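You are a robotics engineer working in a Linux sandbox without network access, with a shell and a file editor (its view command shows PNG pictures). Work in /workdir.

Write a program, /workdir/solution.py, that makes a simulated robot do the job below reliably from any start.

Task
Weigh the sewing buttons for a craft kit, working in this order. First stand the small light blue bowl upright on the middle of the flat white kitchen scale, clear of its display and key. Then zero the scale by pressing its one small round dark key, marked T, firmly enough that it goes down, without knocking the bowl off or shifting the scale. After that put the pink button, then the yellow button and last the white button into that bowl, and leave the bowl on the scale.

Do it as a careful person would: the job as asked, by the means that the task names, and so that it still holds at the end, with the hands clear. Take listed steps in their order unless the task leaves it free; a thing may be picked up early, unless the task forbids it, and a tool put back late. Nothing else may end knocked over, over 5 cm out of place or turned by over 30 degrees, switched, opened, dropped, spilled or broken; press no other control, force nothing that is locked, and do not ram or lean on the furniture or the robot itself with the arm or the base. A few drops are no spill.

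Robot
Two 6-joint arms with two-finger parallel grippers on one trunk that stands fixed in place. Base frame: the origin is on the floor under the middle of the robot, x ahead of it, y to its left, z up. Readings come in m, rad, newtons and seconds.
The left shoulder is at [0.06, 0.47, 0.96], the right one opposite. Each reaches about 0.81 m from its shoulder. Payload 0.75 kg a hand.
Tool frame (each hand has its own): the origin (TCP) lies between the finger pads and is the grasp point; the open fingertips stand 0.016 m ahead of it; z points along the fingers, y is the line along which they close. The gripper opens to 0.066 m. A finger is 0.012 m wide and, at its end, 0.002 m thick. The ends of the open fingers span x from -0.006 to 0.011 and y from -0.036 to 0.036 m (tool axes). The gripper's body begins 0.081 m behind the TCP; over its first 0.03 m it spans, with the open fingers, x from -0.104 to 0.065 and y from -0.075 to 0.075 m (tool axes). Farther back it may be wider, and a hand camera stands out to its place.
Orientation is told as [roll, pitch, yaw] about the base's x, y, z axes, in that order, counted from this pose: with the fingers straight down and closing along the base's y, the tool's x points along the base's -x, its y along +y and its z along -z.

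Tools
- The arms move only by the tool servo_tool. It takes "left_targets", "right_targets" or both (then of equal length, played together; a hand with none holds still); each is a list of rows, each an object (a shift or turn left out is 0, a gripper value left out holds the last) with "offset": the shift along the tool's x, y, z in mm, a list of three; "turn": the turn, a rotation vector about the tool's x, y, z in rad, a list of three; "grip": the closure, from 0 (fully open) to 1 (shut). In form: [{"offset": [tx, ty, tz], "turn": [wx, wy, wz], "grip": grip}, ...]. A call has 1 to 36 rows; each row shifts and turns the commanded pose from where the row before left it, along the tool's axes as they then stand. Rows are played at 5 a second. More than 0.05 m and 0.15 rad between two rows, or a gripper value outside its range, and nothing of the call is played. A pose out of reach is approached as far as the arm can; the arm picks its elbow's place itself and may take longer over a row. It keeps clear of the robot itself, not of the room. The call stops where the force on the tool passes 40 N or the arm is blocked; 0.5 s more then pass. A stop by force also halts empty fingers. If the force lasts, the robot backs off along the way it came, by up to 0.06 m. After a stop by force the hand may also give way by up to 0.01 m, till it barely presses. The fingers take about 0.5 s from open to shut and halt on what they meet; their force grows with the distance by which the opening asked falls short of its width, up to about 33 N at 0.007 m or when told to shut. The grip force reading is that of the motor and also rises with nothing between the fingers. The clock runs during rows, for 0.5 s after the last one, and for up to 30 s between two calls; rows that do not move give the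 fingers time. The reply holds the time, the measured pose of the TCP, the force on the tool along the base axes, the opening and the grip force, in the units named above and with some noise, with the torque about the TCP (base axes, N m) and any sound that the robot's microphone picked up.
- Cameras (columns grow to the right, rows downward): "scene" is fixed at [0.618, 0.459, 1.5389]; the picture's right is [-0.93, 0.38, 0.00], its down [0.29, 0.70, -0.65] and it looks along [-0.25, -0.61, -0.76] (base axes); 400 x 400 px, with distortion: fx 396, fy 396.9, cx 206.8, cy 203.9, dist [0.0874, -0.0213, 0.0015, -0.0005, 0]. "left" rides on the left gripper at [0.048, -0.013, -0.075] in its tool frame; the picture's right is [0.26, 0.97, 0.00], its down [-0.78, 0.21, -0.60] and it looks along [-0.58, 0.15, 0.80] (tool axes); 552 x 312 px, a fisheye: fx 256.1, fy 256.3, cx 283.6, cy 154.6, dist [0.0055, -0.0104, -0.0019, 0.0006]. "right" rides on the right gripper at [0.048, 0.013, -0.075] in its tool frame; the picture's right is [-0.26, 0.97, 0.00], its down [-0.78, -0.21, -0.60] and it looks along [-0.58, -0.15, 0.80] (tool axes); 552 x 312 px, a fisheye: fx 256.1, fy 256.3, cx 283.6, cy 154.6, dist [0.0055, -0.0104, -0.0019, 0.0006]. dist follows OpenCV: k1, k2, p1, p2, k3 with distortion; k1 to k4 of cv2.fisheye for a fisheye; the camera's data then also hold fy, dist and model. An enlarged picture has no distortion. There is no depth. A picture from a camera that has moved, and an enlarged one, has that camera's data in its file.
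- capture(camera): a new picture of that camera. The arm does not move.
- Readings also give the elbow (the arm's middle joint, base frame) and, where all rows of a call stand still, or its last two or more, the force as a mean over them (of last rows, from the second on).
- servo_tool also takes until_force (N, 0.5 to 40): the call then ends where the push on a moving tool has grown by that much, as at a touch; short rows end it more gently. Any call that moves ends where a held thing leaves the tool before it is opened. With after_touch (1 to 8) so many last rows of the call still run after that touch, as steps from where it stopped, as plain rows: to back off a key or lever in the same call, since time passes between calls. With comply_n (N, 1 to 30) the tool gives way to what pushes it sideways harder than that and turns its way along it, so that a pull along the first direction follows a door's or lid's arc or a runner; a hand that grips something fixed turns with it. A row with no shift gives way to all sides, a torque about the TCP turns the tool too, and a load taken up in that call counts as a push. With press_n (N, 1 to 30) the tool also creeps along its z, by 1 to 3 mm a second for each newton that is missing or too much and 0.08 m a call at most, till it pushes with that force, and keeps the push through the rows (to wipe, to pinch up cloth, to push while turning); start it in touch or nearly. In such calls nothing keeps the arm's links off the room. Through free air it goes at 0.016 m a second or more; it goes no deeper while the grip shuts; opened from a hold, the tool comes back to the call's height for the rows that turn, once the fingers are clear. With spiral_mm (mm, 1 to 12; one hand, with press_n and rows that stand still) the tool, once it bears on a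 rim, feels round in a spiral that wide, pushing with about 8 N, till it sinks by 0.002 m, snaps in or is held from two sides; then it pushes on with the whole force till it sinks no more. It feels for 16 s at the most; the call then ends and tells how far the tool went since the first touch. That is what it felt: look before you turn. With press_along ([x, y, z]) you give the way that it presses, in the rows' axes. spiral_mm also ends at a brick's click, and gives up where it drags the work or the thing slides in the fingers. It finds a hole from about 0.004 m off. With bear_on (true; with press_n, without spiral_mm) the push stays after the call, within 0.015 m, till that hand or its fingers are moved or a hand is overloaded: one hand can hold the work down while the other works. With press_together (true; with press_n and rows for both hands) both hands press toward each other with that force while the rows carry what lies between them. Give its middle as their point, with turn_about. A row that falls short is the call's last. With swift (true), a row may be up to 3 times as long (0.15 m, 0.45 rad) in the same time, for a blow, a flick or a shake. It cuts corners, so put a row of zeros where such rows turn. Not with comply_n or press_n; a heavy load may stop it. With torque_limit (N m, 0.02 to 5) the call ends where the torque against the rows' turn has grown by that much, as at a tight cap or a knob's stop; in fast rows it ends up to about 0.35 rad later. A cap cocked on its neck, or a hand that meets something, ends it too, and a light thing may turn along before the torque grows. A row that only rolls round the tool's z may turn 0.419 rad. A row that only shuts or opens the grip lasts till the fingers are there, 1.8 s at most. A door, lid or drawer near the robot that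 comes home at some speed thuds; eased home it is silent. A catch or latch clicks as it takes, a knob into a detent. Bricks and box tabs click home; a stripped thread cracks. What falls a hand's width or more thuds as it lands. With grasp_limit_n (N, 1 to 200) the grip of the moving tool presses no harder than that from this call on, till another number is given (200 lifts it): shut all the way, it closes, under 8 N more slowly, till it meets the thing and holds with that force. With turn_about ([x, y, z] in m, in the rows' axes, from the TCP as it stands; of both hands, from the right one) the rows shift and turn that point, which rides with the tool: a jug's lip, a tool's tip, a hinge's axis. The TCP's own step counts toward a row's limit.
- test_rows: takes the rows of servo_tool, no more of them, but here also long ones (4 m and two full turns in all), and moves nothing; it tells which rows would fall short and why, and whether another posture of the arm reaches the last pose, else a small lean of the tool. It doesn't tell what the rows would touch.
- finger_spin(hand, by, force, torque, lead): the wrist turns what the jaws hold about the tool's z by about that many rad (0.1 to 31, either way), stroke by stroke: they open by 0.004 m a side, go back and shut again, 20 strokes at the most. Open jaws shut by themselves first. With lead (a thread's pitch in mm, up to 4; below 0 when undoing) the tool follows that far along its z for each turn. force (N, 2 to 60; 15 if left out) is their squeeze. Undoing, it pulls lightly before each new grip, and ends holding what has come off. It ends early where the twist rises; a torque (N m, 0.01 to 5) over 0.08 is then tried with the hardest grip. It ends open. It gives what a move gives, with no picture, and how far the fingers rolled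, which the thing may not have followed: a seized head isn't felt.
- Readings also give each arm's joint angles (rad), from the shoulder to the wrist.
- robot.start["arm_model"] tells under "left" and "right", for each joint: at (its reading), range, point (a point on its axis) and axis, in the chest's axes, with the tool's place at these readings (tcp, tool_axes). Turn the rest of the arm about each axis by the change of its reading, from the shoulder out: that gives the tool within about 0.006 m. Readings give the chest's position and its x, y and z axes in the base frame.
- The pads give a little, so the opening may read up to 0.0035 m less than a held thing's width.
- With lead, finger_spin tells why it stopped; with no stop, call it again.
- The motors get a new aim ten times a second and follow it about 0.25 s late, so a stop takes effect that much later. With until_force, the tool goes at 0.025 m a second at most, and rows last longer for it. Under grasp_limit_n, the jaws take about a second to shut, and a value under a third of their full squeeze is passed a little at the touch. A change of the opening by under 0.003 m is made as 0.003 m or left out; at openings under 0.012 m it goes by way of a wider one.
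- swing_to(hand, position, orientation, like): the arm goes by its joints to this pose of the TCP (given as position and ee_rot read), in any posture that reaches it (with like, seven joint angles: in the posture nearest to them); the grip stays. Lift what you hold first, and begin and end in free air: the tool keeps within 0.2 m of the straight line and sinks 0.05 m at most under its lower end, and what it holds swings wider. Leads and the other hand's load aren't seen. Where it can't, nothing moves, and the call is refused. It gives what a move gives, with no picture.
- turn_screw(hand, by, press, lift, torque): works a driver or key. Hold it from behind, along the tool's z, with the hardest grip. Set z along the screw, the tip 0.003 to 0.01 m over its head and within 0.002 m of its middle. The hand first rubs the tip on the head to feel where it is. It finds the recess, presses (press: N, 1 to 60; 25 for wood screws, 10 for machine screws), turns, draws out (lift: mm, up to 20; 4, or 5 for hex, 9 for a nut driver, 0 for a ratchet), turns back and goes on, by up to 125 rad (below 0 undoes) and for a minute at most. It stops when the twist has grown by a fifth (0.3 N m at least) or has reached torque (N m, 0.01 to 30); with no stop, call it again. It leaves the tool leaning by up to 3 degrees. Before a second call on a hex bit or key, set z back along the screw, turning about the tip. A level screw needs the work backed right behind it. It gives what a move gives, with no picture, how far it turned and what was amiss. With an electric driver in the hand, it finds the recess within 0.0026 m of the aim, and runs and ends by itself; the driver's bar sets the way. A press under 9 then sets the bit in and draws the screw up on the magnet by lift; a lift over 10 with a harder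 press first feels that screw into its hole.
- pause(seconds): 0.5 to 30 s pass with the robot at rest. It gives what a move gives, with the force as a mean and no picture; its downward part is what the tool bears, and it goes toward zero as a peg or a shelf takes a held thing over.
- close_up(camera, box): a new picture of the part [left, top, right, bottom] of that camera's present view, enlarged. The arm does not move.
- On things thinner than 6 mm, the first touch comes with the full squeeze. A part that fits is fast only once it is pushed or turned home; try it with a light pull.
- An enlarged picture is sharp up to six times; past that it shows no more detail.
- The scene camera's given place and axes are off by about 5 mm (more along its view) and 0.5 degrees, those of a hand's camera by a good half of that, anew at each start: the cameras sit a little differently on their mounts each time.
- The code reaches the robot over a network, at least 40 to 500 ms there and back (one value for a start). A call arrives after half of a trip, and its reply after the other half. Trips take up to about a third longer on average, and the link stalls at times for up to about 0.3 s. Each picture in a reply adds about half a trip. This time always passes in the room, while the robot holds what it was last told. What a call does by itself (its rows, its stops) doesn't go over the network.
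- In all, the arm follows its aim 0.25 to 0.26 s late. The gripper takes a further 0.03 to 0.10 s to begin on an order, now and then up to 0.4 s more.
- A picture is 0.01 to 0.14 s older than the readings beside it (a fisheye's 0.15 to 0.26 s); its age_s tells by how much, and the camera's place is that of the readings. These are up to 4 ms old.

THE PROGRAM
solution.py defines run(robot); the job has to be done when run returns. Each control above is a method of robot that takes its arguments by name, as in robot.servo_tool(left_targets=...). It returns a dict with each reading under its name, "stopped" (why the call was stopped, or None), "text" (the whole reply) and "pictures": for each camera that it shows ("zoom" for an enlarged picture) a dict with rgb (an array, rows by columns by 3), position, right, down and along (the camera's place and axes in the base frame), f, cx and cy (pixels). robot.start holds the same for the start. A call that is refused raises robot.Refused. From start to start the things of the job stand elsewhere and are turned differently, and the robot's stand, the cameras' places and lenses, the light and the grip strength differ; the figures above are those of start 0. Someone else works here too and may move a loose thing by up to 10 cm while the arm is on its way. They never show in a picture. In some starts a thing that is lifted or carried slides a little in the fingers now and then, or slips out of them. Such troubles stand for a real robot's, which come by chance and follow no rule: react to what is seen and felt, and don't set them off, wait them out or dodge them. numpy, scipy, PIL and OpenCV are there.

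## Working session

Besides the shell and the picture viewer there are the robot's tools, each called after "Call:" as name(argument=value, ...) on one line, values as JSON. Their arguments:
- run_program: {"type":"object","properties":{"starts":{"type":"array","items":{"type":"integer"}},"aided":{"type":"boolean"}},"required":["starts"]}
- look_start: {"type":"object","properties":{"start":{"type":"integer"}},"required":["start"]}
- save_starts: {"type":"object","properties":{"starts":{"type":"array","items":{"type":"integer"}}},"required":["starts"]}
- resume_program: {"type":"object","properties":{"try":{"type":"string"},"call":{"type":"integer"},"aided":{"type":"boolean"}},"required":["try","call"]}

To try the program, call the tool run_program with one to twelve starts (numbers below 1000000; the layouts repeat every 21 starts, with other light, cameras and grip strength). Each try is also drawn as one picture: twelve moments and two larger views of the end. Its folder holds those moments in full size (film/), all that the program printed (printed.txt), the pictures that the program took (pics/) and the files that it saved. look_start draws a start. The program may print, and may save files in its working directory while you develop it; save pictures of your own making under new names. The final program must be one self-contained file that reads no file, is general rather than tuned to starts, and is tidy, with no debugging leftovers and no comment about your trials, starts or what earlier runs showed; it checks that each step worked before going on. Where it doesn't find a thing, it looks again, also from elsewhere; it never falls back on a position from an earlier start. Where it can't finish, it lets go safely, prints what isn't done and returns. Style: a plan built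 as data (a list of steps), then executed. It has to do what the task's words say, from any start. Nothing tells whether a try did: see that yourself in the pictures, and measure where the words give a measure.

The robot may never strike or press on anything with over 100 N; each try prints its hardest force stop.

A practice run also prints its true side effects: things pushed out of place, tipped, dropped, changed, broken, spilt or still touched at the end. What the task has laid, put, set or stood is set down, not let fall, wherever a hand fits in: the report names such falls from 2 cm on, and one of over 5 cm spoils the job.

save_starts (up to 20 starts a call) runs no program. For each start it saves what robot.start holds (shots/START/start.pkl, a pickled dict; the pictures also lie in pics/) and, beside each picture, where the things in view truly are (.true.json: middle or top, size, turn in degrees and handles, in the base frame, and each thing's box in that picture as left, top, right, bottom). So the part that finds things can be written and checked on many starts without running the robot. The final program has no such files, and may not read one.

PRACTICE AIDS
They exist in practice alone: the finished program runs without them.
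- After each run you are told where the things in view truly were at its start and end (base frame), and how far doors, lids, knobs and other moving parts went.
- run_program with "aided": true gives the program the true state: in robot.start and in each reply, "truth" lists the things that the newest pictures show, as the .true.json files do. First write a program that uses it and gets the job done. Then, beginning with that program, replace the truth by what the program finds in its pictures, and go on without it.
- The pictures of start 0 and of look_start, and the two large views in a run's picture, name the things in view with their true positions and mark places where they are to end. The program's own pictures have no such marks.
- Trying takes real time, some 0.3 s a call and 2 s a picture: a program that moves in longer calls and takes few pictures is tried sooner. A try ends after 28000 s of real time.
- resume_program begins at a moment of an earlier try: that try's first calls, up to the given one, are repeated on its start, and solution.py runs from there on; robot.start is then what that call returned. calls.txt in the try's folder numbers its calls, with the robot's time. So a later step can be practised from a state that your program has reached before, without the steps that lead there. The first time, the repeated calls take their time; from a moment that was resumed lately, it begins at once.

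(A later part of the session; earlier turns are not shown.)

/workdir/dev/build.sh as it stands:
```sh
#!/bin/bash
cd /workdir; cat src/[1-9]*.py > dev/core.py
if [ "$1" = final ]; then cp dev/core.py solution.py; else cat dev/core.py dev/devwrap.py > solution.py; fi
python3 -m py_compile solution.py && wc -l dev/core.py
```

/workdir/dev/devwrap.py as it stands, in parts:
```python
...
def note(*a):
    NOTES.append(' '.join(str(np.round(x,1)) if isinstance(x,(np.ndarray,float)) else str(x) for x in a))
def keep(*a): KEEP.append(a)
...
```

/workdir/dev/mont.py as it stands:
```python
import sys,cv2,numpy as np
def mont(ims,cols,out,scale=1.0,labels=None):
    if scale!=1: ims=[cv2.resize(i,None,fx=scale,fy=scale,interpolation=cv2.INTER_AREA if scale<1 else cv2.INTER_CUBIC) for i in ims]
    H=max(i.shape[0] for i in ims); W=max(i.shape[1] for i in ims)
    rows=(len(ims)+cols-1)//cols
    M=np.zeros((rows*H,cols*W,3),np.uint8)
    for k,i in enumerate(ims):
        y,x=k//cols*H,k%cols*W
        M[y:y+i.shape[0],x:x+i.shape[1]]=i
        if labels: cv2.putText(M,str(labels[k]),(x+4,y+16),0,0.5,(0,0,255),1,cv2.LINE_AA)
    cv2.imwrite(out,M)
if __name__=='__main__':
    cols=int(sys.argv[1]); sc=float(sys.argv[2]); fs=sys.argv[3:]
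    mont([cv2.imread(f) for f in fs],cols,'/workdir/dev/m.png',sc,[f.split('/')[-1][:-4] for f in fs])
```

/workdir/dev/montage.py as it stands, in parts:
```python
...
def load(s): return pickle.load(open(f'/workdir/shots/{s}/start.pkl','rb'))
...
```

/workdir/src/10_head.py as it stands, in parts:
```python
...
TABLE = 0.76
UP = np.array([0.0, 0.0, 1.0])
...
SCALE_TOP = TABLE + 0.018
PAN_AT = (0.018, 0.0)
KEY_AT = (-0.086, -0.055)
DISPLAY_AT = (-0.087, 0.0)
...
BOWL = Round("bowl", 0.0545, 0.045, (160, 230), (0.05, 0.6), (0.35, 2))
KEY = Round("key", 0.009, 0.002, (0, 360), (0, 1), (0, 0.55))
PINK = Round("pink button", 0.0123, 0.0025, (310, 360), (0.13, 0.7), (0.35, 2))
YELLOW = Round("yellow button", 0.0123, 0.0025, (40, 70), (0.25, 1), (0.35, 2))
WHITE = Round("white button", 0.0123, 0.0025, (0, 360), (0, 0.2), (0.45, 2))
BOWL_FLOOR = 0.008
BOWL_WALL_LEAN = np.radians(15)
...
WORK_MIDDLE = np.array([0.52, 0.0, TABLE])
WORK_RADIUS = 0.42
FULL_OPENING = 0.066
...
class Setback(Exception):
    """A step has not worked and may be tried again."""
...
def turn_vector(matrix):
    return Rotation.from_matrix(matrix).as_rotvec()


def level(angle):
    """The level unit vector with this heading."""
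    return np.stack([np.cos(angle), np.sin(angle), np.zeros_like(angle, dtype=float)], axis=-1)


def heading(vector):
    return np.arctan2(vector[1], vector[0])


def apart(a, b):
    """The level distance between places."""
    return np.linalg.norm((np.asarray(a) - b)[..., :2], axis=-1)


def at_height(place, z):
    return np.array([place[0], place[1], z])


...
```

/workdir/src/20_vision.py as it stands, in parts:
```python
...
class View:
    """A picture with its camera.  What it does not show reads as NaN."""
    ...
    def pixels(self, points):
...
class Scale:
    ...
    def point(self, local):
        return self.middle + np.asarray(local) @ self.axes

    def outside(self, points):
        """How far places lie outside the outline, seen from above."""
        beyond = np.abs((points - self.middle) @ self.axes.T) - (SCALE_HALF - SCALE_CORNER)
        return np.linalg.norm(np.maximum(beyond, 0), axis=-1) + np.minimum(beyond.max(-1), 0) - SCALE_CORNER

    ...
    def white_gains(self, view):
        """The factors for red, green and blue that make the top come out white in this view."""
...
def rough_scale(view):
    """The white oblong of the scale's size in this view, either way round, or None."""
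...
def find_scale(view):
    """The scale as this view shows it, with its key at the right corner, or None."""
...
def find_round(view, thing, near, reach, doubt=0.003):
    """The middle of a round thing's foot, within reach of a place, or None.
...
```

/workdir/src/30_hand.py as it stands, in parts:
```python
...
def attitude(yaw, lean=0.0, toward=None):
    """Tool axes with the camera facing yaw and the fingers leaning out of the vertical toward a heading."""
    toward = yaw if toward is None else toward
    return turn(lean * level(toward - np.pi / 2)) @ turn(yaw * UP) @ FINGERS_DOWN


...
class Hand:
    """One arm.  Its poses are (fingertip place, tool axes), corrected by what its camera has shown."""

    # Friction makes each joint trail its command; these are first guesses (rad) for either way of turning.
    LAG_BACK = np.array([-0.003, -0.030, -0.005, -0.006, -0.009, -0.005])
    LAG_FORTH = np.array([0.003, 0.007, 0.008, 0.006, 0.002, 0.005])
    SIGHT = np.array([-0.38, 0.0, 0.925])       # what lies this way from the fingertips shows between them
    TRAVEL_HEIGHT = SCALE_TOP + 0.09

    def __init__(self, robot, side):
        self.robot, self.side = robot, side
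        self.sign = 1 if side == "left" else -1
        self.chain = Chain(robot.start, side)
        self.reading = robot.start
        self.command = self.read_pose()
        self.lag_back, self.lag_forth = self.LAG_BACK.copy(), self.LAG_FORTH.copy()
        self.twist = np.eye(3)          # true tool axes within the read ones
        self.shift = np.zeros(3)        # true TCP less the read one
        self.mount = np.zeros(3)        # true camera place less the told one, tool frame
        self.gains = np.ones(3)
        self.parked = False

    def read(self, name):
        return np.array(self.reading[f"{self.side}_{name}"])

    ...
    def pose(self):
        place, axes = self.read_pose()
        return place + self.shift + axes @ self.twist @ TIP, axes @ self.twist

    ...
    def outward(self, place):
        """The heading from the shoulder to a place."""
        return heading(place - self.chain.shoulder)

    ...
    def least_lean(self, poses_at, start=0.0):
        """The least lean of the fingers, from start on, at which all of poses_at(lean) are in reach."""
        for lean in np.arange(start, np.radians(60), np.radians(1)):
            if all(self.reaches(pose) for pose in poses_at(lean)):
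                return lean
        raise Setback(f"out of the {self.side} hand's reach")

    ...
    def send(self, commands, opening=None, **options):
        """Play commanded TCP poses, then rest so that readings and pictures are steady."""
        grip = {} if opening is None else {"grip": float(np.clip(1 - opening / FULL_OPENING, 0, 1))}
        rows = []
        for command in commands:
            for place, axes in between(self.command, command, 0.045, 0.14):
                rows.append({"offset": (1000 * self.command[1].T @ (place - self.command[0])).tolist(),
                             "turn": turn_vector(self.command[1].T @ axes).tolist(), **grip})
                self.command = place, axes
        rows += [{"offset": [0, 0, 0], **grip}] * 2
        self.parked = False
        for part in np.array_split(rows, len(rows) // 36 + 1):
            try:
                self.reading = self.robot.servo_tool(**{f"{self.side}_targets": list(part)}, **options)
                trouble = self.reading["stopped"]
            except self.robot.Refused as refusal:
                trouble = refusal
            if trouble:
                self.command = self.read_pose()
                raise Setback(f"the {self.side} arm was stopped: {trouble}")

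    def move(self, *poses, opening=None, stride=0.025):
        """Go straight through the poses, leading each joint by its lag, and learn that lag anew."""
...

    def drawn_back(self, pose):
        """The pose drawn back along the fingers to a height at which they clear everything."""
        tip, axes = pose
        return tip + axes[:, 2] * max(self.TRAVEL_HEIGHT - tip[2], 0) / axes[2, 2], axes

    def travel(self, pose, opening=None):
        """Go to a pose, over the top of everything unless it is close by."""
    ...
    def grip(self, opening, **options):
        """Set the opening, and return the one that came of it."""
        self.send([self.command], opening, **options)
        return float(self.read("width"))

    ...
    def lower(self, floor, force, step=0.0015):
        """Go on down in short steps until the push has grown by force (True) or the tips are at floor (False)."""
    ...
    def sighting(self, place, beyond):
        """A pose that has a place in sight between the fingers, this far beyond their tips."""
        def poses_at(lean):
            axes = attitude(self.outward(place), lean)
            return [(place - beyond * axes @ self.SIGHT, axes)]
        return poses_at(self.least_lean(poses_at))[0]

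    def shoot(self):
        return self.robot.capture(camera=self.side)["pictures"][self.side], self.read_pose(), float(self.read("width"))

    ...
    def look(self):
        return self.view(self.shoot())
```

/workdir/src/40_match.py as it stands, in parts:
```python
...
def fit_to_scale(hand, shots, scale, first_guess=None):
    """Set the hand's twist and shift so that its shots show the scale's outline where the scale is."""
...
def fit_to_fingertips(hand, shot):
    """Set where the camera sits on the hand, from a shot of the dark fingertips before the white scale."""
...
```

View /workdir/dev/m.png

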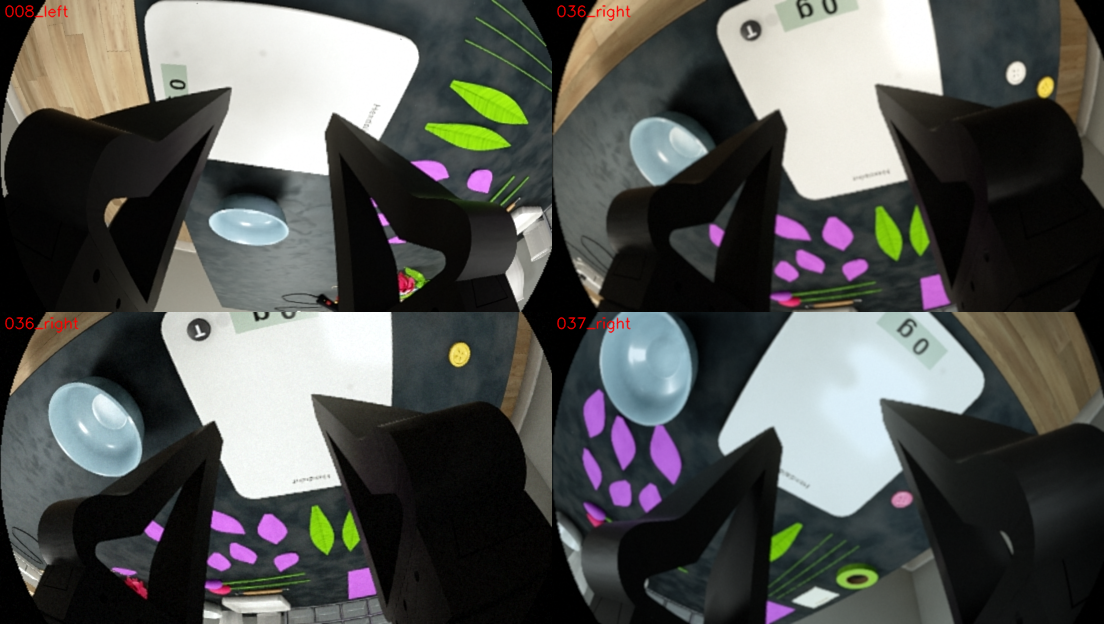

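```bash
cd /workdir; python3 - <<'E'
import re
p='src/30_hand.py'; s=open(p).read()
s=s.replace('''    SIGHT = np.array([-0.38, 0.0, 0.925])       # what lies this way from the fingertips shows between them
''','')
s=s.replace('''        self.gains = np.ones(3)
        self.parked = False
''','''        self.gains = np.ones(3)
        self.sight = np.array([-0.38, 0.12 * self.sign, 0.92])      # from the camera past the fingertips
        self.parked = False
''')
s=s.replace("axes @ self.SIGHT","axes @ self.sight")
s=s.replace('''    def drawn_back(self, pose):''','''    def settle(self, pose, opening=None):
        """Go to a pose, and correct until the tips are right over its place."""
        for _ in range(4):
            self.move(pose, opening=opening)
            if apart(self.pose()[0], pose[0]) < 0.0015:
                break

    def drawn_back(self, pose):''')
open(p,'w').write(s)
E
cat > src/50_job.py <<'E'
# ---------------------------------------------------------------- the job

class Job:
    def __init__(self, robot):
        self.robot = robot
        self.hands = {side: Hand(robot, side) for side in ("left", "right")}
        self.gains = np.ones(3)
        self.scale = None
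        self.bowl = None

    # ------------------------------------------------------------ finding

    def park(self, but=None):
        for hand in self.hands.values():
            if hand is not but:
                hand.park()

    def hand_for(self, place):
        """The hand nearer to a place, with the other one out of its way."""
        hand = min(self.hands.values(), key=lambda each: apart(each.chain.shoulder, place))
        self.park(but=hand)
        return hand

    def ground(self, place):
        return at_height(place, SCALE_TOP if self.scale.outside(place) < 0 else TABLE)

    def scene(self, around=None, half=0.0):
        """A view from the scene camera with the arms out of the way, enlarged around a place if one is given."""
        self.park()
        if around is None:
            return View(self.robot.capture(camera="scene")["pictures"]["scene"], self.gains)
        whole = View(self.robot.start["pictures"]["scene"])
        corners = whole.pixels(around + half * np.array([(x, y, 0) for x in (-1, 1) for y in (-1, 1)]))
        box = np.clip([corners.min(0), corners.max(0)], 0, whole.rgb.shape[1::-1]).ravel().astype(int).tolist()
        return View(self.robot.close_up(camera="scene", box=box)["pictures"]["zoom"], self.gains)

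    def search(self, thing):
        found = find_round(self.scene(), thing, WORK_MIDDLE, WORK_RADIUS)
        if found is None:
            raise Setback(f"the {thing.name} is not to be seen")
        return self.ground(found)

    def home_in(self, hand, thing, place, pose_for):
        """Look at a thing from pose_for(its place) until it shows where it was expected."""
        for _ in range(4):
            hand.travel(pose_for(place), opening=FULL_OPENING)
            view = hand.look()
            seen = find_round(view, thing, place, 0.13)
            if seen is None:
                raise Setback(f"the {thing.name} is not where it was")
            if apart(seen, place) < 0.015:
                return seen, view
            place = seen
        raise Setback(f"the {thing.name} does not stay in place")

    # ------------------------------------------------------------ steps

    def find_the_scale(self):
        view = self.scene()
        self.scale = find_scale(view)
        if self.scale is None:
            raise Setback("the scale is not to be seen")
        self.gains = self.gains * self.scale.white_gains(view)

    def match_camera(self, side):
        hand = self.hands[side]
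        self.park(but=hand)
        hand.travel(hand.sighting(self.scale.middle, 0.28), opening=FULL_OPENING)
        shots = [hand.shoot()]
        view = hand.view(shots[0])
        hand.gains = hand.gains * self.scale.white_gains(view)
        fit_to_scale(hand, shots, self.scale, rough_scale(view))
        hand.travel(hand.sighting(self.scale.point(PAN_AT), 0.10), opening=0.034)
        shots.append(hand.shoot())
        fit_to_fingertips(hand, shots[1])
        fit_to_scale(hand, shots, self.scale)
        note('calib', hand.side, np.degrees(turn_vector(hand.twist)), hand.shift*1000, hand.mount*1000)

    def stand_bowl(self):
        pan = self.scale.point(PAN_AT)
        place = self.search(BOWL)
        hand = self.hand_for(place)

        def rim_pose(foot, lean, above=0.0):
            """The fingers astride the near wall of a bowl that stands at foot, or above that by so much."""
            toward = hand.outward(foot)
            axes = attitude(toward - hand.sign * np.pi / 2, lean, toward)
            rim = foot + (BOWL.height + above) * UP - (BOWL.radius - 0.002) * level(toward)
            return rim + 0.018 * axes[:, 2], axes

        def lean_for(foot):
            return hand.least_lean(lambda lean: [rim_pose(each, lean, above) for each in (foot, pan)
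                                                 for above in (0, 0.045)], BOWL_WALL_LEAN)

        place, _ = self.home_in(hand, BOWL, place, lambda foot: hand.sighting(foot + BOWL.height * UP, 0.1))
        place, _ = self.home_in(hand, BOWL, place, lambda foot: rim_pose(foot, lean_for(foot), 0.045))
        lean = lean_for(place)
        note('lean', np.degrees(lean))
        hand.grip(0.04)
        hand.settle(rim_pose(place, lean))
        hand.grip(0.0)
        keep('gripped', hand.shoot())
        lift = SCALE_TOP + 0.025 - self.ground(place)[2]
        hand.move(rim_pose(place, lean, lift))
        keep('lifted', hand.shoot())
        hand.move(rim_pose(pan, lean, 0.025))
        keep('carried', hand.shoot())
        hand.settle(rim_pose(pan, lean, 0.008))
        hand.lower(rim_pose(pan, lean, -0.012)[0][2], 2.0)
        hand.grip(0.025)
        hand.move(hand.drawn_back(hand.pose()))
        self.bowl = find_round(self.scene(pan, 0.15), BOWL, pan, 0.1)

    def zero_scale(self):
        key = self.scale.point(KEY_AT)
        hand = self.hand_for(key)
        hand.travel(hand.sighting(self.scale.point(DISPLAY_AT), 0.07), opening=FULL_OPENING)
        keep('display', hand.shoot())
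        key, _ = self.home_in(hand, KEY, key, lambda place: hand.sighting(place, 0.035))
        axes = hand.sighting(key, 0.0)[1]
        hand.grip(0.0, grasp_limit_n=5)
        hand.settle((key + 0.012 * UP, axes))
        hand.lower(key[2] - 0.015, 8.0)
        hand.move((key + 0.04 * UP, axes))
        hand.travel(hand.sighting(self.scale.point(DISPLAY_AT), 0.07), opening=FULL_OPENING)
        keep('display', hand.shoot())

    def put_in_bowl(self, thing):
        place = self.search(thing)
        hand = self.hand_for(place)
        place, view = self.home_in(hand, thing, place, lambda each: hand.sighting(each, 0.1))
        yaw = hand.outward(place)
        lean = hand.least_lean(lambda lean: [(place, attitude(yaw, lean))])
        axes = attitude(yaw, lean)
        place, view = self.home_in(hand, thing, place, lambda each: (each - 0.035 * axes @ hand.sight, axes))
        hand.settle((place + 0.010 * UP, axes), opening=0.04)
        hand.lower(place[2] - 0.015, 2.5)
        find_round(hand.look(), thing, hand.pose()[0], 0.02)
        hand.grip(0.0, grasp_limit_n=15)
        hand.move((place + 0.03 * UP, axes))
        keep('lifted', hand.shoot())
        toward = hand.outward(self.bowl)
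        inside = self.bowl + 0.008 * level(toward) + (BOWL_FLOOR + 0.012) * UP
        over = at_height(self.bowl, self.bowl[2] + BOWL.height + 0.025)
        tilted = attitude(toward, hand.least_lean(lambda lean: [(each, attitude(toward, lean)) for each in (inside, over)]))
        near = over + 0.08 * level(heading(place - over))
        hand.move((near, tilted), (over, tilted))
        find_round(hand.look(), BOWL, self.bowl, 0.05)
        hand.settle((inside + 0.006 * UP, tilted))
        hand.lower(inside[2] - 0.004, 2.0)
        hand.grip(0.032)
        hand.move(hand.drawn_back(hand.pose()))
        hand.travel(hand.sighting(self.bowl + 0.02 * UP, 0.1), opening=FULL_OPENING)
        keep('bowl', hand.shoot())


def run(robot):
    job = Job(robot)
    job.find_the_scale()
    job.match_camera("left")
    job.match_camera("right")
    job.stand_bowl()
    job.zero_scale()
    for thing in (PINK, YELLOW, WHITE):
        job.put_in_bowl(thing)
    job.scene(job.scale.middle, 0.15)
E
dev/build.sh
```

```text
725 dev/core.py
```

Call:
run_program(starts=[0], aided=true)

```text
start 0: the program ran to its end; ended at 270 s after 165 calls; force stops 0; side effects: none; picture: runs/008_start0/film.png
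truly, at the start (base frame, m): small bowl middle [0.646, -0.189, 0.783], turned -65.0 degrees; kitchen scale pan top [0.529, -0.037, 0.778], turned -45.0 degrees; kitchen scale tare button middle [0.494, -0.149, 0.779], slid to -0.0 (shut 0.0, open 0.002); button middle [0.436, 0.123, 0.762], turned 42.0 degrees; button middle [0.386, 0.139, 0.762], turned 178.0 degrees; button middle [0.446, 0.04, 0.762], turned -135.0 degrees; kitchen scale middle [0.516, -0.049, 0.769], turned -45.0 degrees; light green florist tape middle [0.53, 0.248, 0.766], turned -45.0 degrees
truly, at the end (base frame, m): small bowl middle [0.523, -0.039, 0.801], turned -49.0 degrees; kitchen scale pan top [0.529, -0.037, 0.778], turned -45.0 degrees; kitchen scale tare button middle [0.494, -0.149, 0.779], slid to -0.0 (shut 0.0, open 0.002); button middle [0.513, -0.049, 0.787], turned 24.0 degrees; button middle [0.386, 0.139, 0.762], turned 178.0 degrees; button middle [0.532, -0.049, 0.79], turned -129.0 degrees; light green florist tape middle [0.53, 0.248, 0.766], turned -45.0 degrees; florist wire middle [0.612, 0.251, 0.761]
truly, parts that move: kitchen scale tare button slides from 0 (shut) to 2 (open) mm: -0 at the start, -0 to 0.2 on the way, -0 at the end
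```

```bash
cd /workdir; cat runs/008_start0/notes.txt; ls runs/008_start0/pics/*.png | xargs -n1 basename | tr '\n' ' '
```

```text
  [1] mv l [359.9 520.  980. ] err [-0.5 -3.3 -4.1] [-1.4 -0.   0.1] F -2.7 w 66.0
  [2] mv r [ 360.3 -520.   980. ] err [-0.2 -2.7  0.4] [-1.  -0.2  0.1] F 6.1 w 66.0
  [4] mv l [ 397.    35.8 1020.7] err [4.  0.4 6.5] [-0.5 -1.3  1. ] F -10.0 w 66.0
  [6] mv l [478.2   1.1 860.1] err [-3.3 -0.5 -2.2] [ 0.6  0.5 -1. ] F -1.1 w 34.0
calib left [-1.5 -0.7  4.5] [-4.1 -0.1  1.5] [-1.1  2.7  3.6]
  [8] mv l [359.9 520.  980. ] err [-8.1 -2.4 -6.6] [-1.2  0.9  0.4] F -8.4 w 34.0
  [9] mv r [ 412.2  -93.2 1035.6] err [  0.3  -0.9 -11.2] [-1.6  0.7 -0. ] F -9.2 w 66.0
  [11] mv r [482.6 -55.8 865.5] err [-1.5 -1.9 -2.9] [-0.3  0.6 -0. ] F 2.9 w 34.0
calib right [ 0.5 -2.5 -0.5] [-3.4 12.5  3.8] [-0.9  1.2 -0.5]
  [13] mv r [ 360.3 -520.   980. ] err [2.7 1.7 5.3] [ 0.  -1.6 -0.2] F -7.8 w 34.0
  [14] find bowl near [520.   0. 760.] 420.0 -> [ 123.9 -184.1    0.8]
  [15] mv r [ 593.3 -195.5  890.8] err [ 1.7 -2.1  6.3] [ 0.1 -0.6 -0. ] F 0.0 w 66.0
  [16] find bowl near [ 643.9 -184.1  760. ] 130.0 -> [-1.7  3.9  1.2]
  [17] mv r [ 599.4 -201.5  833.8] err [ 0.3 -4.1 -3.6] [-0.3  0.1 -0.5] F 1.2 w 66.0
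  [18] find bowl near [ 642.2 -180.2  761.2] 130.0 -> [ 54.2 -13.3  -7.7]
  [19] mv r [ 590.6 -209.8  868. ] err [ -3.8  -1.5 -17.1] [-0.8  1.8  0.3] F -3.2 w 66.0
  [20] mv r [ 652.5 -212.5  826.2] err [ 0.7 -1.6  0.4] [ 0.  -0.1 -0.2] F 0.8 w 66.0
  [21] find bowl near [ 696.4 -193.4  753.5] 130.0 -> [1.8 1.8 1.6]
lean 15.0
  [22] grip 40.0 -> 40.0 gf 0.1 F 0.9
  [23] mv r [ 654.3 -210.8  782.7] err [-2.7 -3.4 -5.2] [-0.3  0.7  0. ] F 4.8 w 40.0
  [24] mv r [ 654.3 -210.8  782.7] err [-1.3 -0.1 -3. ] [-0.2  0.4  0. ] F 2.2 w 40.0
  [25] grip 0.0 -> 4.3 gf 33.2 F 4.5
  [27] mv r [ 654.3 -210.8  825.7] err [-0.1 -0.  -3.8] [-0.3  0.4 -0.2] F -9.0 w 4.3
  [29] mv r [490.5 -64.8 830.6] err [-1.1  0.9  2. ] [ 0.3 -0.1 -0.3] F -5.1 w 4.3
  [31] mv r [490.5 -64.8 813.6] err [ 1.6 -4.5 -6.7] [-0.4  0.2 -0.1] F 4.0 w 4.3
  [32] mv r [490.5 -64.8 813.6] err [-0.6 -1.9  0.1] [-0.1  0.1 -0.2] F -8.2 w 4.3
  [33] mv r [490.5 -64.8 813.6] err [-0.6 -0.6  0.8] [-0.  -0.1 -0.1] F -1.8 w 4.3
  [35] lower True tip [490.7 -64.3 815. ] F -1.8 -0.3@826.6 1.4@826.6
  [36] grip 25.0 -> 25.3 gf 0.0 F 0.2
  [37] mv r [480.2 -74.4 868. ] err [3.2 4.2 9.3] [ 1.1 -1.1  0.2] F -3.1 w 25.3
  [38] mv r [ 360.3 -520.   980. ] err [-0.7  4.9  7.7] [ 0.4 -1.   0.6] F -7.5 w 25.3
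  [39] find bowl near [525.3 -32.  778. ] 100.0 -> [-0.8 -7.2 -0.5]
  [40] mv r [ 426.6 -119.   842.4] err [1.8 0.7 3.7] [ 0.1 -0.5 -0.3] F 5.0 w 65.3
  [42] mv r [ 428.2 -118.3  868. ] err [-1.7 -1.4 -2.1] [-0.2  0.2  0.3] F -5.8 w 65.3
  [43] mv r [ 478.7 -149.4  810.2] err [ 4.9 -0.6  4.6] [ 0.2 -0.6 -0.2] F 4.4 w 65.3
  [44] find key near [ 491.9 -144.8  778. ] 130.0 -> [ 0.4  2.  -1.1]
  [45] grip 0.0 -> 0.0 gf 15.1 F 2.8
  [46] mv r [ 492.3 -142.8  788.9] err [-2.8 -3.  -4.7] [-0.5  0.7 -0.2] F 3.2 w 0.0
  [47] mv r [ 492.3 -142.8  788.9] err [-1.1 -1.6 -3.3] [-0.2  0.3 -0.2] F -5.1 w 0.0
  [48] mv r [ 492.3 -142.8  788.9] err [ 1.5  0.1 -0.3] [ 0.1 -0.1  0.1] F -6.8 w 0.0
  [58] lower True tip [ 498.  -137.8  790.3] F -6.8 -6.1@801.4 -4.6@801.9 -3.1@802.3 -2.5@802.4 -1.4@802.7 -0.8@803.1 -0.1@803.1 0.6@803.1 1.0@803.0 1.9@802.6
  [59] mv r [ 492.3 -142.8  816.9] err [ 1.4 -1.3 -2.5] [-0.1  0.1 -0.2] F -7.4 w 0.0
  [60] mv r [ 493.8 -144.1  868. ] err [-0.8 -1.   0.2] [0. 0. 0.] F -7.6 w 0.0
  [61] mv r [ 426.6 -119.   842.4] err [0.9 4.2 4.5] [ 0.2 -0.5 -0. ] F 5.3 w 66.0
  [63] mv r [ 427.3 -114.8  868. ] err [-2.5 -1.  -2.7] [-0.3  0.3  0.2] F -7.8 w 66.0
  [64] mv r [ 360.3 -520.   980. ] err [1.2 3.6 8.9] [ 0.2 -1.9  0.1] F -8.2 w 66.0
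  [65] find pink button near [520.   0. 760.] 420.0 -> [-9.020e+01  1.254e+02  1.000e-01]
  [66] mv l [393.8 142.6 852. ] err [ 7.3 -7.2 10.3] [-1.1 -2.4 -0. ] F 2.7 w 66.0
  [67] find pink button near [429.8 125.4 760. ] 130.0 -> [2.5 0.9 1.6]
  [68] mv l [419.7 132.3 793.8] err [-3.3  0.5 -1.2] [ 0.4  0.1 -0.4] F 3.1 w 66.0
  [69] find pink button near [432.3 126.3 761.6] 130.0 -> [-0.5 -0.   2.1]
  [70] mv l [431.8 126.3 773.7] err [ 0.2 -1.3  0.3] [-0.3  0.1  0.1] F 3.9 w 40.0
  [80] lower True tip [434.3 123.9 762.5] F 3.9 5.0@788.3 4.2@785.7 4.7@784.4 4.3@782.9 4.5@782.0 4.7@780.6 4.7@779.5 4.8@778.1 6.2@777.1 8.4@777.0
  [81] find pink button near [434.3 123.9 762.5] 20.0 -> [-2.   1.9  0.8]
  [82] grip 0.0 -> 23.8 gf 12.4 F 8.3
  [83] mv l [431.8 126.3 793.7] err [-0.6  3.  -5.3] [0.4 0.6 0.2] F -7.6 w 23.8
  [85] mv l [524.5 -39.2 847.5] err [-0.8  0.6 -3. ] [ 0.5  0.4 -0.2] F 0.2 w 23.6
  [86] find bowl near [524.5 -39.2 777.5] 50.0 -> [13.1  3.3 -4.7]
  [87] mv l [529.9 -45.2 803.5] err [-1.3  0.6 -1.1] [0.4 0.3 0.2] F 2.9 w 23.6
  [94] lower True tip [530.2 -46.5 796.6] F 2.9 3.8@815.4 3.9@814.1 3.9@813.6 3.7@813.0 4.0@812.6 4.6@811.9 4.9@810.6
  [95] grip 32.0 -> 31.6 gf 0.1 F 4.2
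  [96] mv l [500.4 -13.7 868. ] err [ 0.2  0.2 -6.7] [-0.  -0.   0.2] F -2.4 w 31.6
  [97] mv l [474.9  -2.6 876.5] err [0.5 1.1 3.6] [-0.2 -0.4 -0.3] F -2.6 w 65.5
  [99] mv l [359.9 520.  980. ] err [-1.6 -1.3  4.6] [-0.7 -1.2  0.1] F -7.6 w 65.5
  [100] find yellow button near [520.   0. 760.] 420.0 -> [-1.412e+02  1.417e+02  1.000e-01]
  [101] mv l [343.7 160.6 852. ] err [ 2.8 -3.1  4.7] [ 0.3 -0.5  0. ] F 2.4 w 65.5
  [102] find yellow button near [378.8 141.7 760. ] 130.0 -> [3.1 1.  2.2]
  [103] mv l [346.4 157.5 868. ] err [-0.5  0.3 -6.1] [ 0.1  0.1 -0.3] F -8.2 w 65.5
  [104] mv l [369.6 149.3 794.4] err [ 0.6 -3.3  5.2] [ 0.  -0.3 -0.1] F 5.0 w 65.5
  [105] find yellow button near [381.9 142.7 762.2] 130.0 -> [-0.6  0.   1.7]
  [106] mv l [381.3 142.8 773.8] err [-3.4  2.3 -3.7] [ 0.3  0.6 -0.2] F 3.8 w 41.5
  [107] mv l [381.3 142.8 773.8] err [-0.4 -0.3 -1.4] [-0.1  0.2 -0. ] F -4.3 w 41.5
  [110] lower True tip [382.3 141.9 773.8] F -4.3 -3.7@787.3 -1.8@787.8 0.1@788.3
  [111] find yellow button near [382.3 141.9 773.8] 20.0 -> [-1.   0.7 -9.2]
  [112] grip 0.0 -> 0.0 gf 25.8 F -0.1
  [113] mv l [381.3 142.8 793.8] err [ 0.5  0.9 -1.4] [ 0.  -0.1  0.2] F -8.7 w 0.0
  [115] mv l [524.5 -39.2 847.5] err [ 1.1  1.9 -2. ] [0.1 0.1 0.1] F -0.0 w 0.0
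  [116] find bowl near [524.5 -39.2 777.5] 50.0 -> [ 4.1  5.3 -4.2]
  [117] mv l [529.9 -45.2 803.5] err [-1.2  0.5 -1.7] [0.5 0.5 0.1] F 3.3 w 0.0
  [125] lower False tip [530.2 -46.5 793.6] F 3.3 3.4@814.6 4.1@815.1 4.8@814.9 4.4@812.6 4.8@812.6 3.5@808.8 4.4@808.6 5.0@807.6
  [126] grip 32.0 -> 31.9 gf 0.0 F 4.5
  [127] mv l [500.7 -13.8 868. ] err [ 1.   0.5 -4.5] [ 0.3 -0.2  0.3] F -2.4 w 31.9
  [128] mv l [474.9  -2.6 876.5] err [ 0.2 -0.5  1.3] [-0.2 -0.  -0.3] F 0.1 w 66.0
  [130] mv l [359.9 520.  980. ] err [-3.3 -1.4 -0.2] [-1.  -0.8 -0.1] F -8.1 w 66.0
  [131] find white button near [520.   0. 760.] 420.0 -> [-79.3  43.3   0.1]
  [132] mv l [406.4  63.7 852. ] err [-0.7 -2.1  6.8] [ 0.6 -0.9  0.5] F 0.1 w 66.0
  [133] find white button near [440.7  43.3 760. ] 130.0 -> [1.6 1.4 2.2]
  [134] mv l [430.2  51.7 794.4] err [ 1.2 -3.7  2.9] [-0.7 -0.7 -0.5] F 4.7 w 66.0
  [135] find white button near [442.2  44.6 762.2] 130.0 -> [-0.5 -0.2  2. ]
  [136] mv l [441.8  44.4 774.2] err [-1.5  2.1 -3.8] [0.3 0.3 0.1] F 2.6 w 42.0
  [137] mv l [441.8  44.4 774.2] err [-0.   0.1  0.3] [0.1 0.2 0.1] F 2.0 w 39.0
  [146] lower True tip [442.6  44.3 763. ] F 2.0 2.0@787.6 3.7@786.7 3.0@784.7 4.5@784.6 4.4@784.2 4.4@781.6 4.1@779.8 4.4@777.5 7.0@777.4
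  [147] find white button near [442.6  44.3 763. ] 20.0 -> [-0.6  0.1  0.8]
  [148] grip 0.0 -> 23.8 gf 12.8 F 6.8
  [149] mv l [441.8  44.4 794.2] err [-0.5 -0.3 -8.9] [ 0.   0.2 -0.2] F -6.4 w 23.8
  [151] mv l [524.5 -39.2 847.5] err [-2.2  1.3 -2.4] [0.7 0.3 0. ] F 0.2 w 23.6
  [152] find bowl near [524.5 -39.2 777.5] 50.0 -> None
  [153] mv l [529.9 -45.2 803.5] err [-1.2  0.5 -0.5] [ 0.4  0.4 -0.1] F 2.8 w 23.6
  [159] lower True tip [531.5 -46.2 798.6] F 2.8 3.9@817.5 4.4@817.1 4.0@815.1 4.1@813.8 4.6@813.0 5.0@812.6
  [160] grip 32.0 -> 31.5 gf 0.1 F 4.2
  [161] mv l [501.7 -13.9 868. ] err [ 1.3 -0.  -2.3] [-0.3 -0.1 -0. ] F -2.2 w 31.5
  [162] mv l [474.9  -2.6 876.5] err [1.  1.8 0.1] [-0.3 -0.1  0.3] F -2.7 w 65.5
  [164] mv l [359.9 520.  980. ] err [-0.2  0.2  7.9] [-0.6 -1.2 -0.3] F -8.7 w 65.5
000_left.png 000_right.png 000_scene.png 004_scene.png 007_left.png 009_left.png 013_right.png 016_right.png 019_scene.png 022_right.png 024_right.png 028_right.png 034_right.png 036_right.png 039_right.png 050_zoom.png 053_right.png 056_right.png 078_right.png 082_scene.png 084_left.png 087_left.png 101_left.png 104_left.png 107_left.png 120_left.png 123_scene.png 125_left.png 128_left.png 135_left.png 139_left.png 141_left.png 155_left.png 158_scene.png 160_left.png 162_left.png 175_left.png 179_left.png 181_left.png 193_left.png 195_zoom.png 
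```

View /workdir/runs/008_start0/film.png

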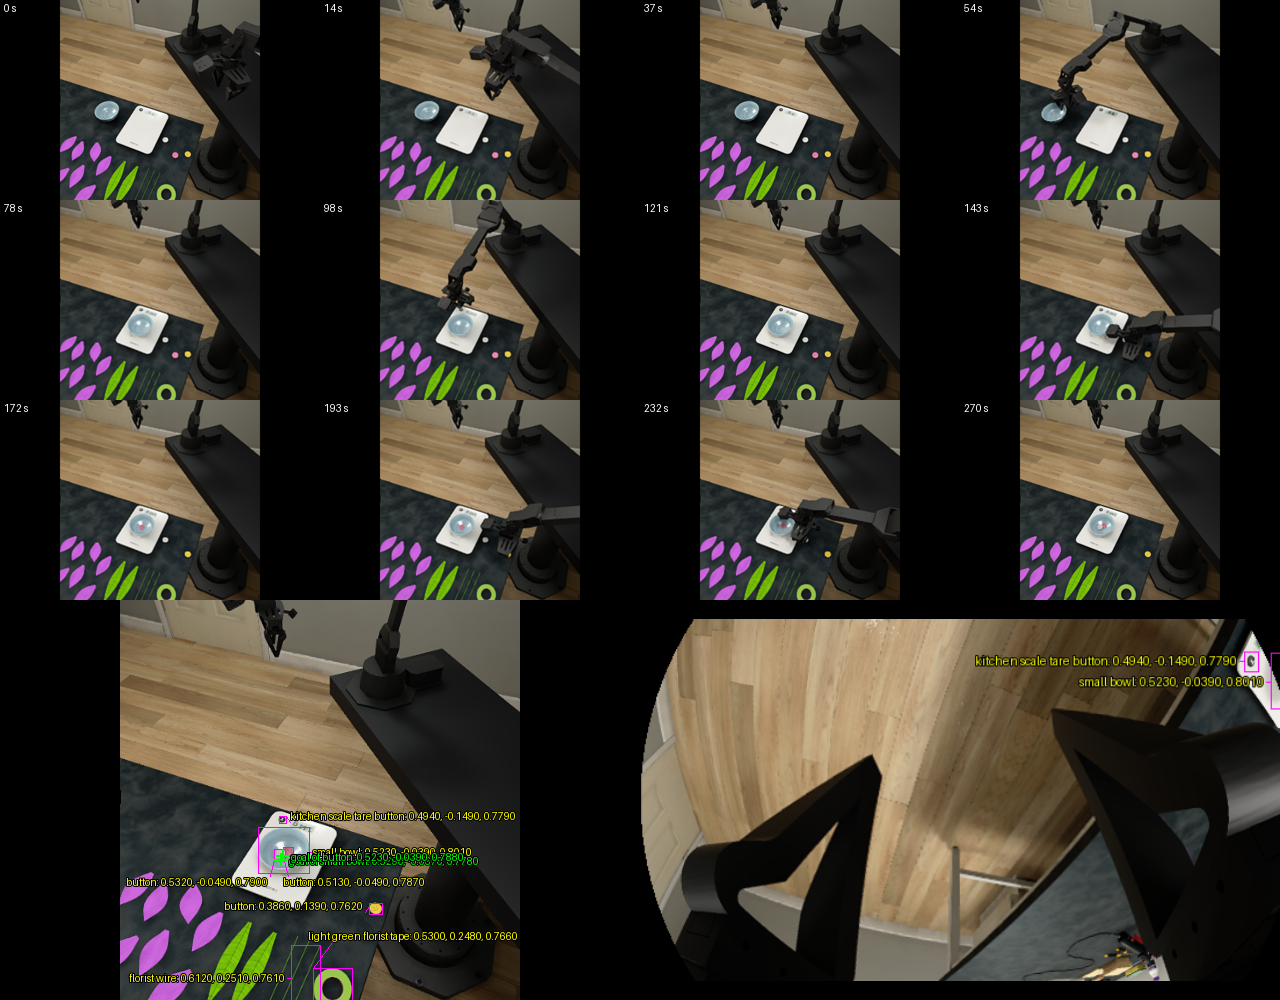

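```bash
cd /workdir; cat > dev/tr.py <<'E'
import pickle,sys,numpy as np
LOG,KEEP=pickle.load(open(sys.argv[1]+'/log.pkl','rb'))
last={}
for i,(n,k,r) in enumerate(LOG):
    for t in r.get('truth',[]) or []:
        if t['name'] not in ('button','small bowl','kitchen scale'): continue
        c=np.array(t['centre']); key=t['name']
        L=last.setdefault(key,[])
        if not any(np.linalg.norm(c-x)<0.0012 for x in L):
            L.append(c); print(i,key,np.round(c*1000,1),{a:t[a] for a in t if a in('tilt','tilt_deg','turn')})
E
python3 dev/tr.py runs/008_start0; P=runs/008_start0/pics; python3 dev/mont.py 3 0.8 $P/028_right.png $P/036_right.png $P/053_right.png $P/101_left.png $P/104_left.png $P/107_left.png $P/120_left.png $P/193_left.png $P/195_zoom.png;  python3 -c "
import cv2; print(cv2.imread('$P/195_zoom.png').shape)"
```

```text
0 small bowl [ 646. -189.  783.] {'tilt': 0}
0 button [436. 123. 762.] {'tilt': 0}
0 button [386. 139. 762.] {'tilt': 0}
0 button [446.  40. 762.] {'tilt': 0}
0 kitchen scale [516. -49. 769.] {'tilt': 0}
17 small bowl [ 701. -204.  783.] {'tilt': 0}
25 small bowl [ 698. -203.  784.] {'tilt': 2}
27 small bowl [ 697. -204.  824.] {'tilt': 1}
29 small bowl [524. -39. 836.] {'tilt': 1}
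31 small bowl [527. -44. 809.] {'tilt': 1}
32 small bowl [525. -42. 816.] {'tilt': 1}
33 small bowl [525. -40. 817.] {'tilt': 1}
35 small bowl [525. -39. 818.] {'tilt': 2}
36 small bowl [529. -41. 801.] {'tilt': 0}
82 button [438. 124. 762.] {'tilt': 0}
83 button [434. 128. 788.] {'tilt': 1}
85 button [524. -40. 843.] {'tilt': 30}
87 button [529. -47. 801.] {'tilt': 30}
89 button [529. -47. 799.] {'tilt': 30}
90 button [530. -48. 798.] {'tilt': 30}
94 button [530. -48. 795.] {'tilt': 31}
95 button [531. -49. 787.] {'tilt': 0}
96 small bowl [523. -39. 801.] {'tilt': 0}
96 button [524. -47. 787.] {'tilt': 0}
126 button [518. -53. 787.] {'tilt': 0}
127 button [515. -50. 787.] {'tilt': 0}
149 button [445.  41. 784.] {'tilt': 0}
153 button [530. -48. 801.] {'tilt': 30}
154 button [531. -49. 801.] {'tilt': 31}
156 button [532. -49. 799.] {'tilt': 31}
157 button [532. -49. 797.] {'tilt': 31}
159 button [516. -51. 788.] {'tilt': 6}
159 button [533. -50. 796.] {'tilt': 31}
160 button [516. -52. 787.] {'tilt': 0}
160 button [534. -51. 790.] {'tilt': 13}
161 button [513. -49. 787.] {'tilt': 0}
161 button [532. -49. 790.] {'tilt': 13}
(400, 400, 3)
```

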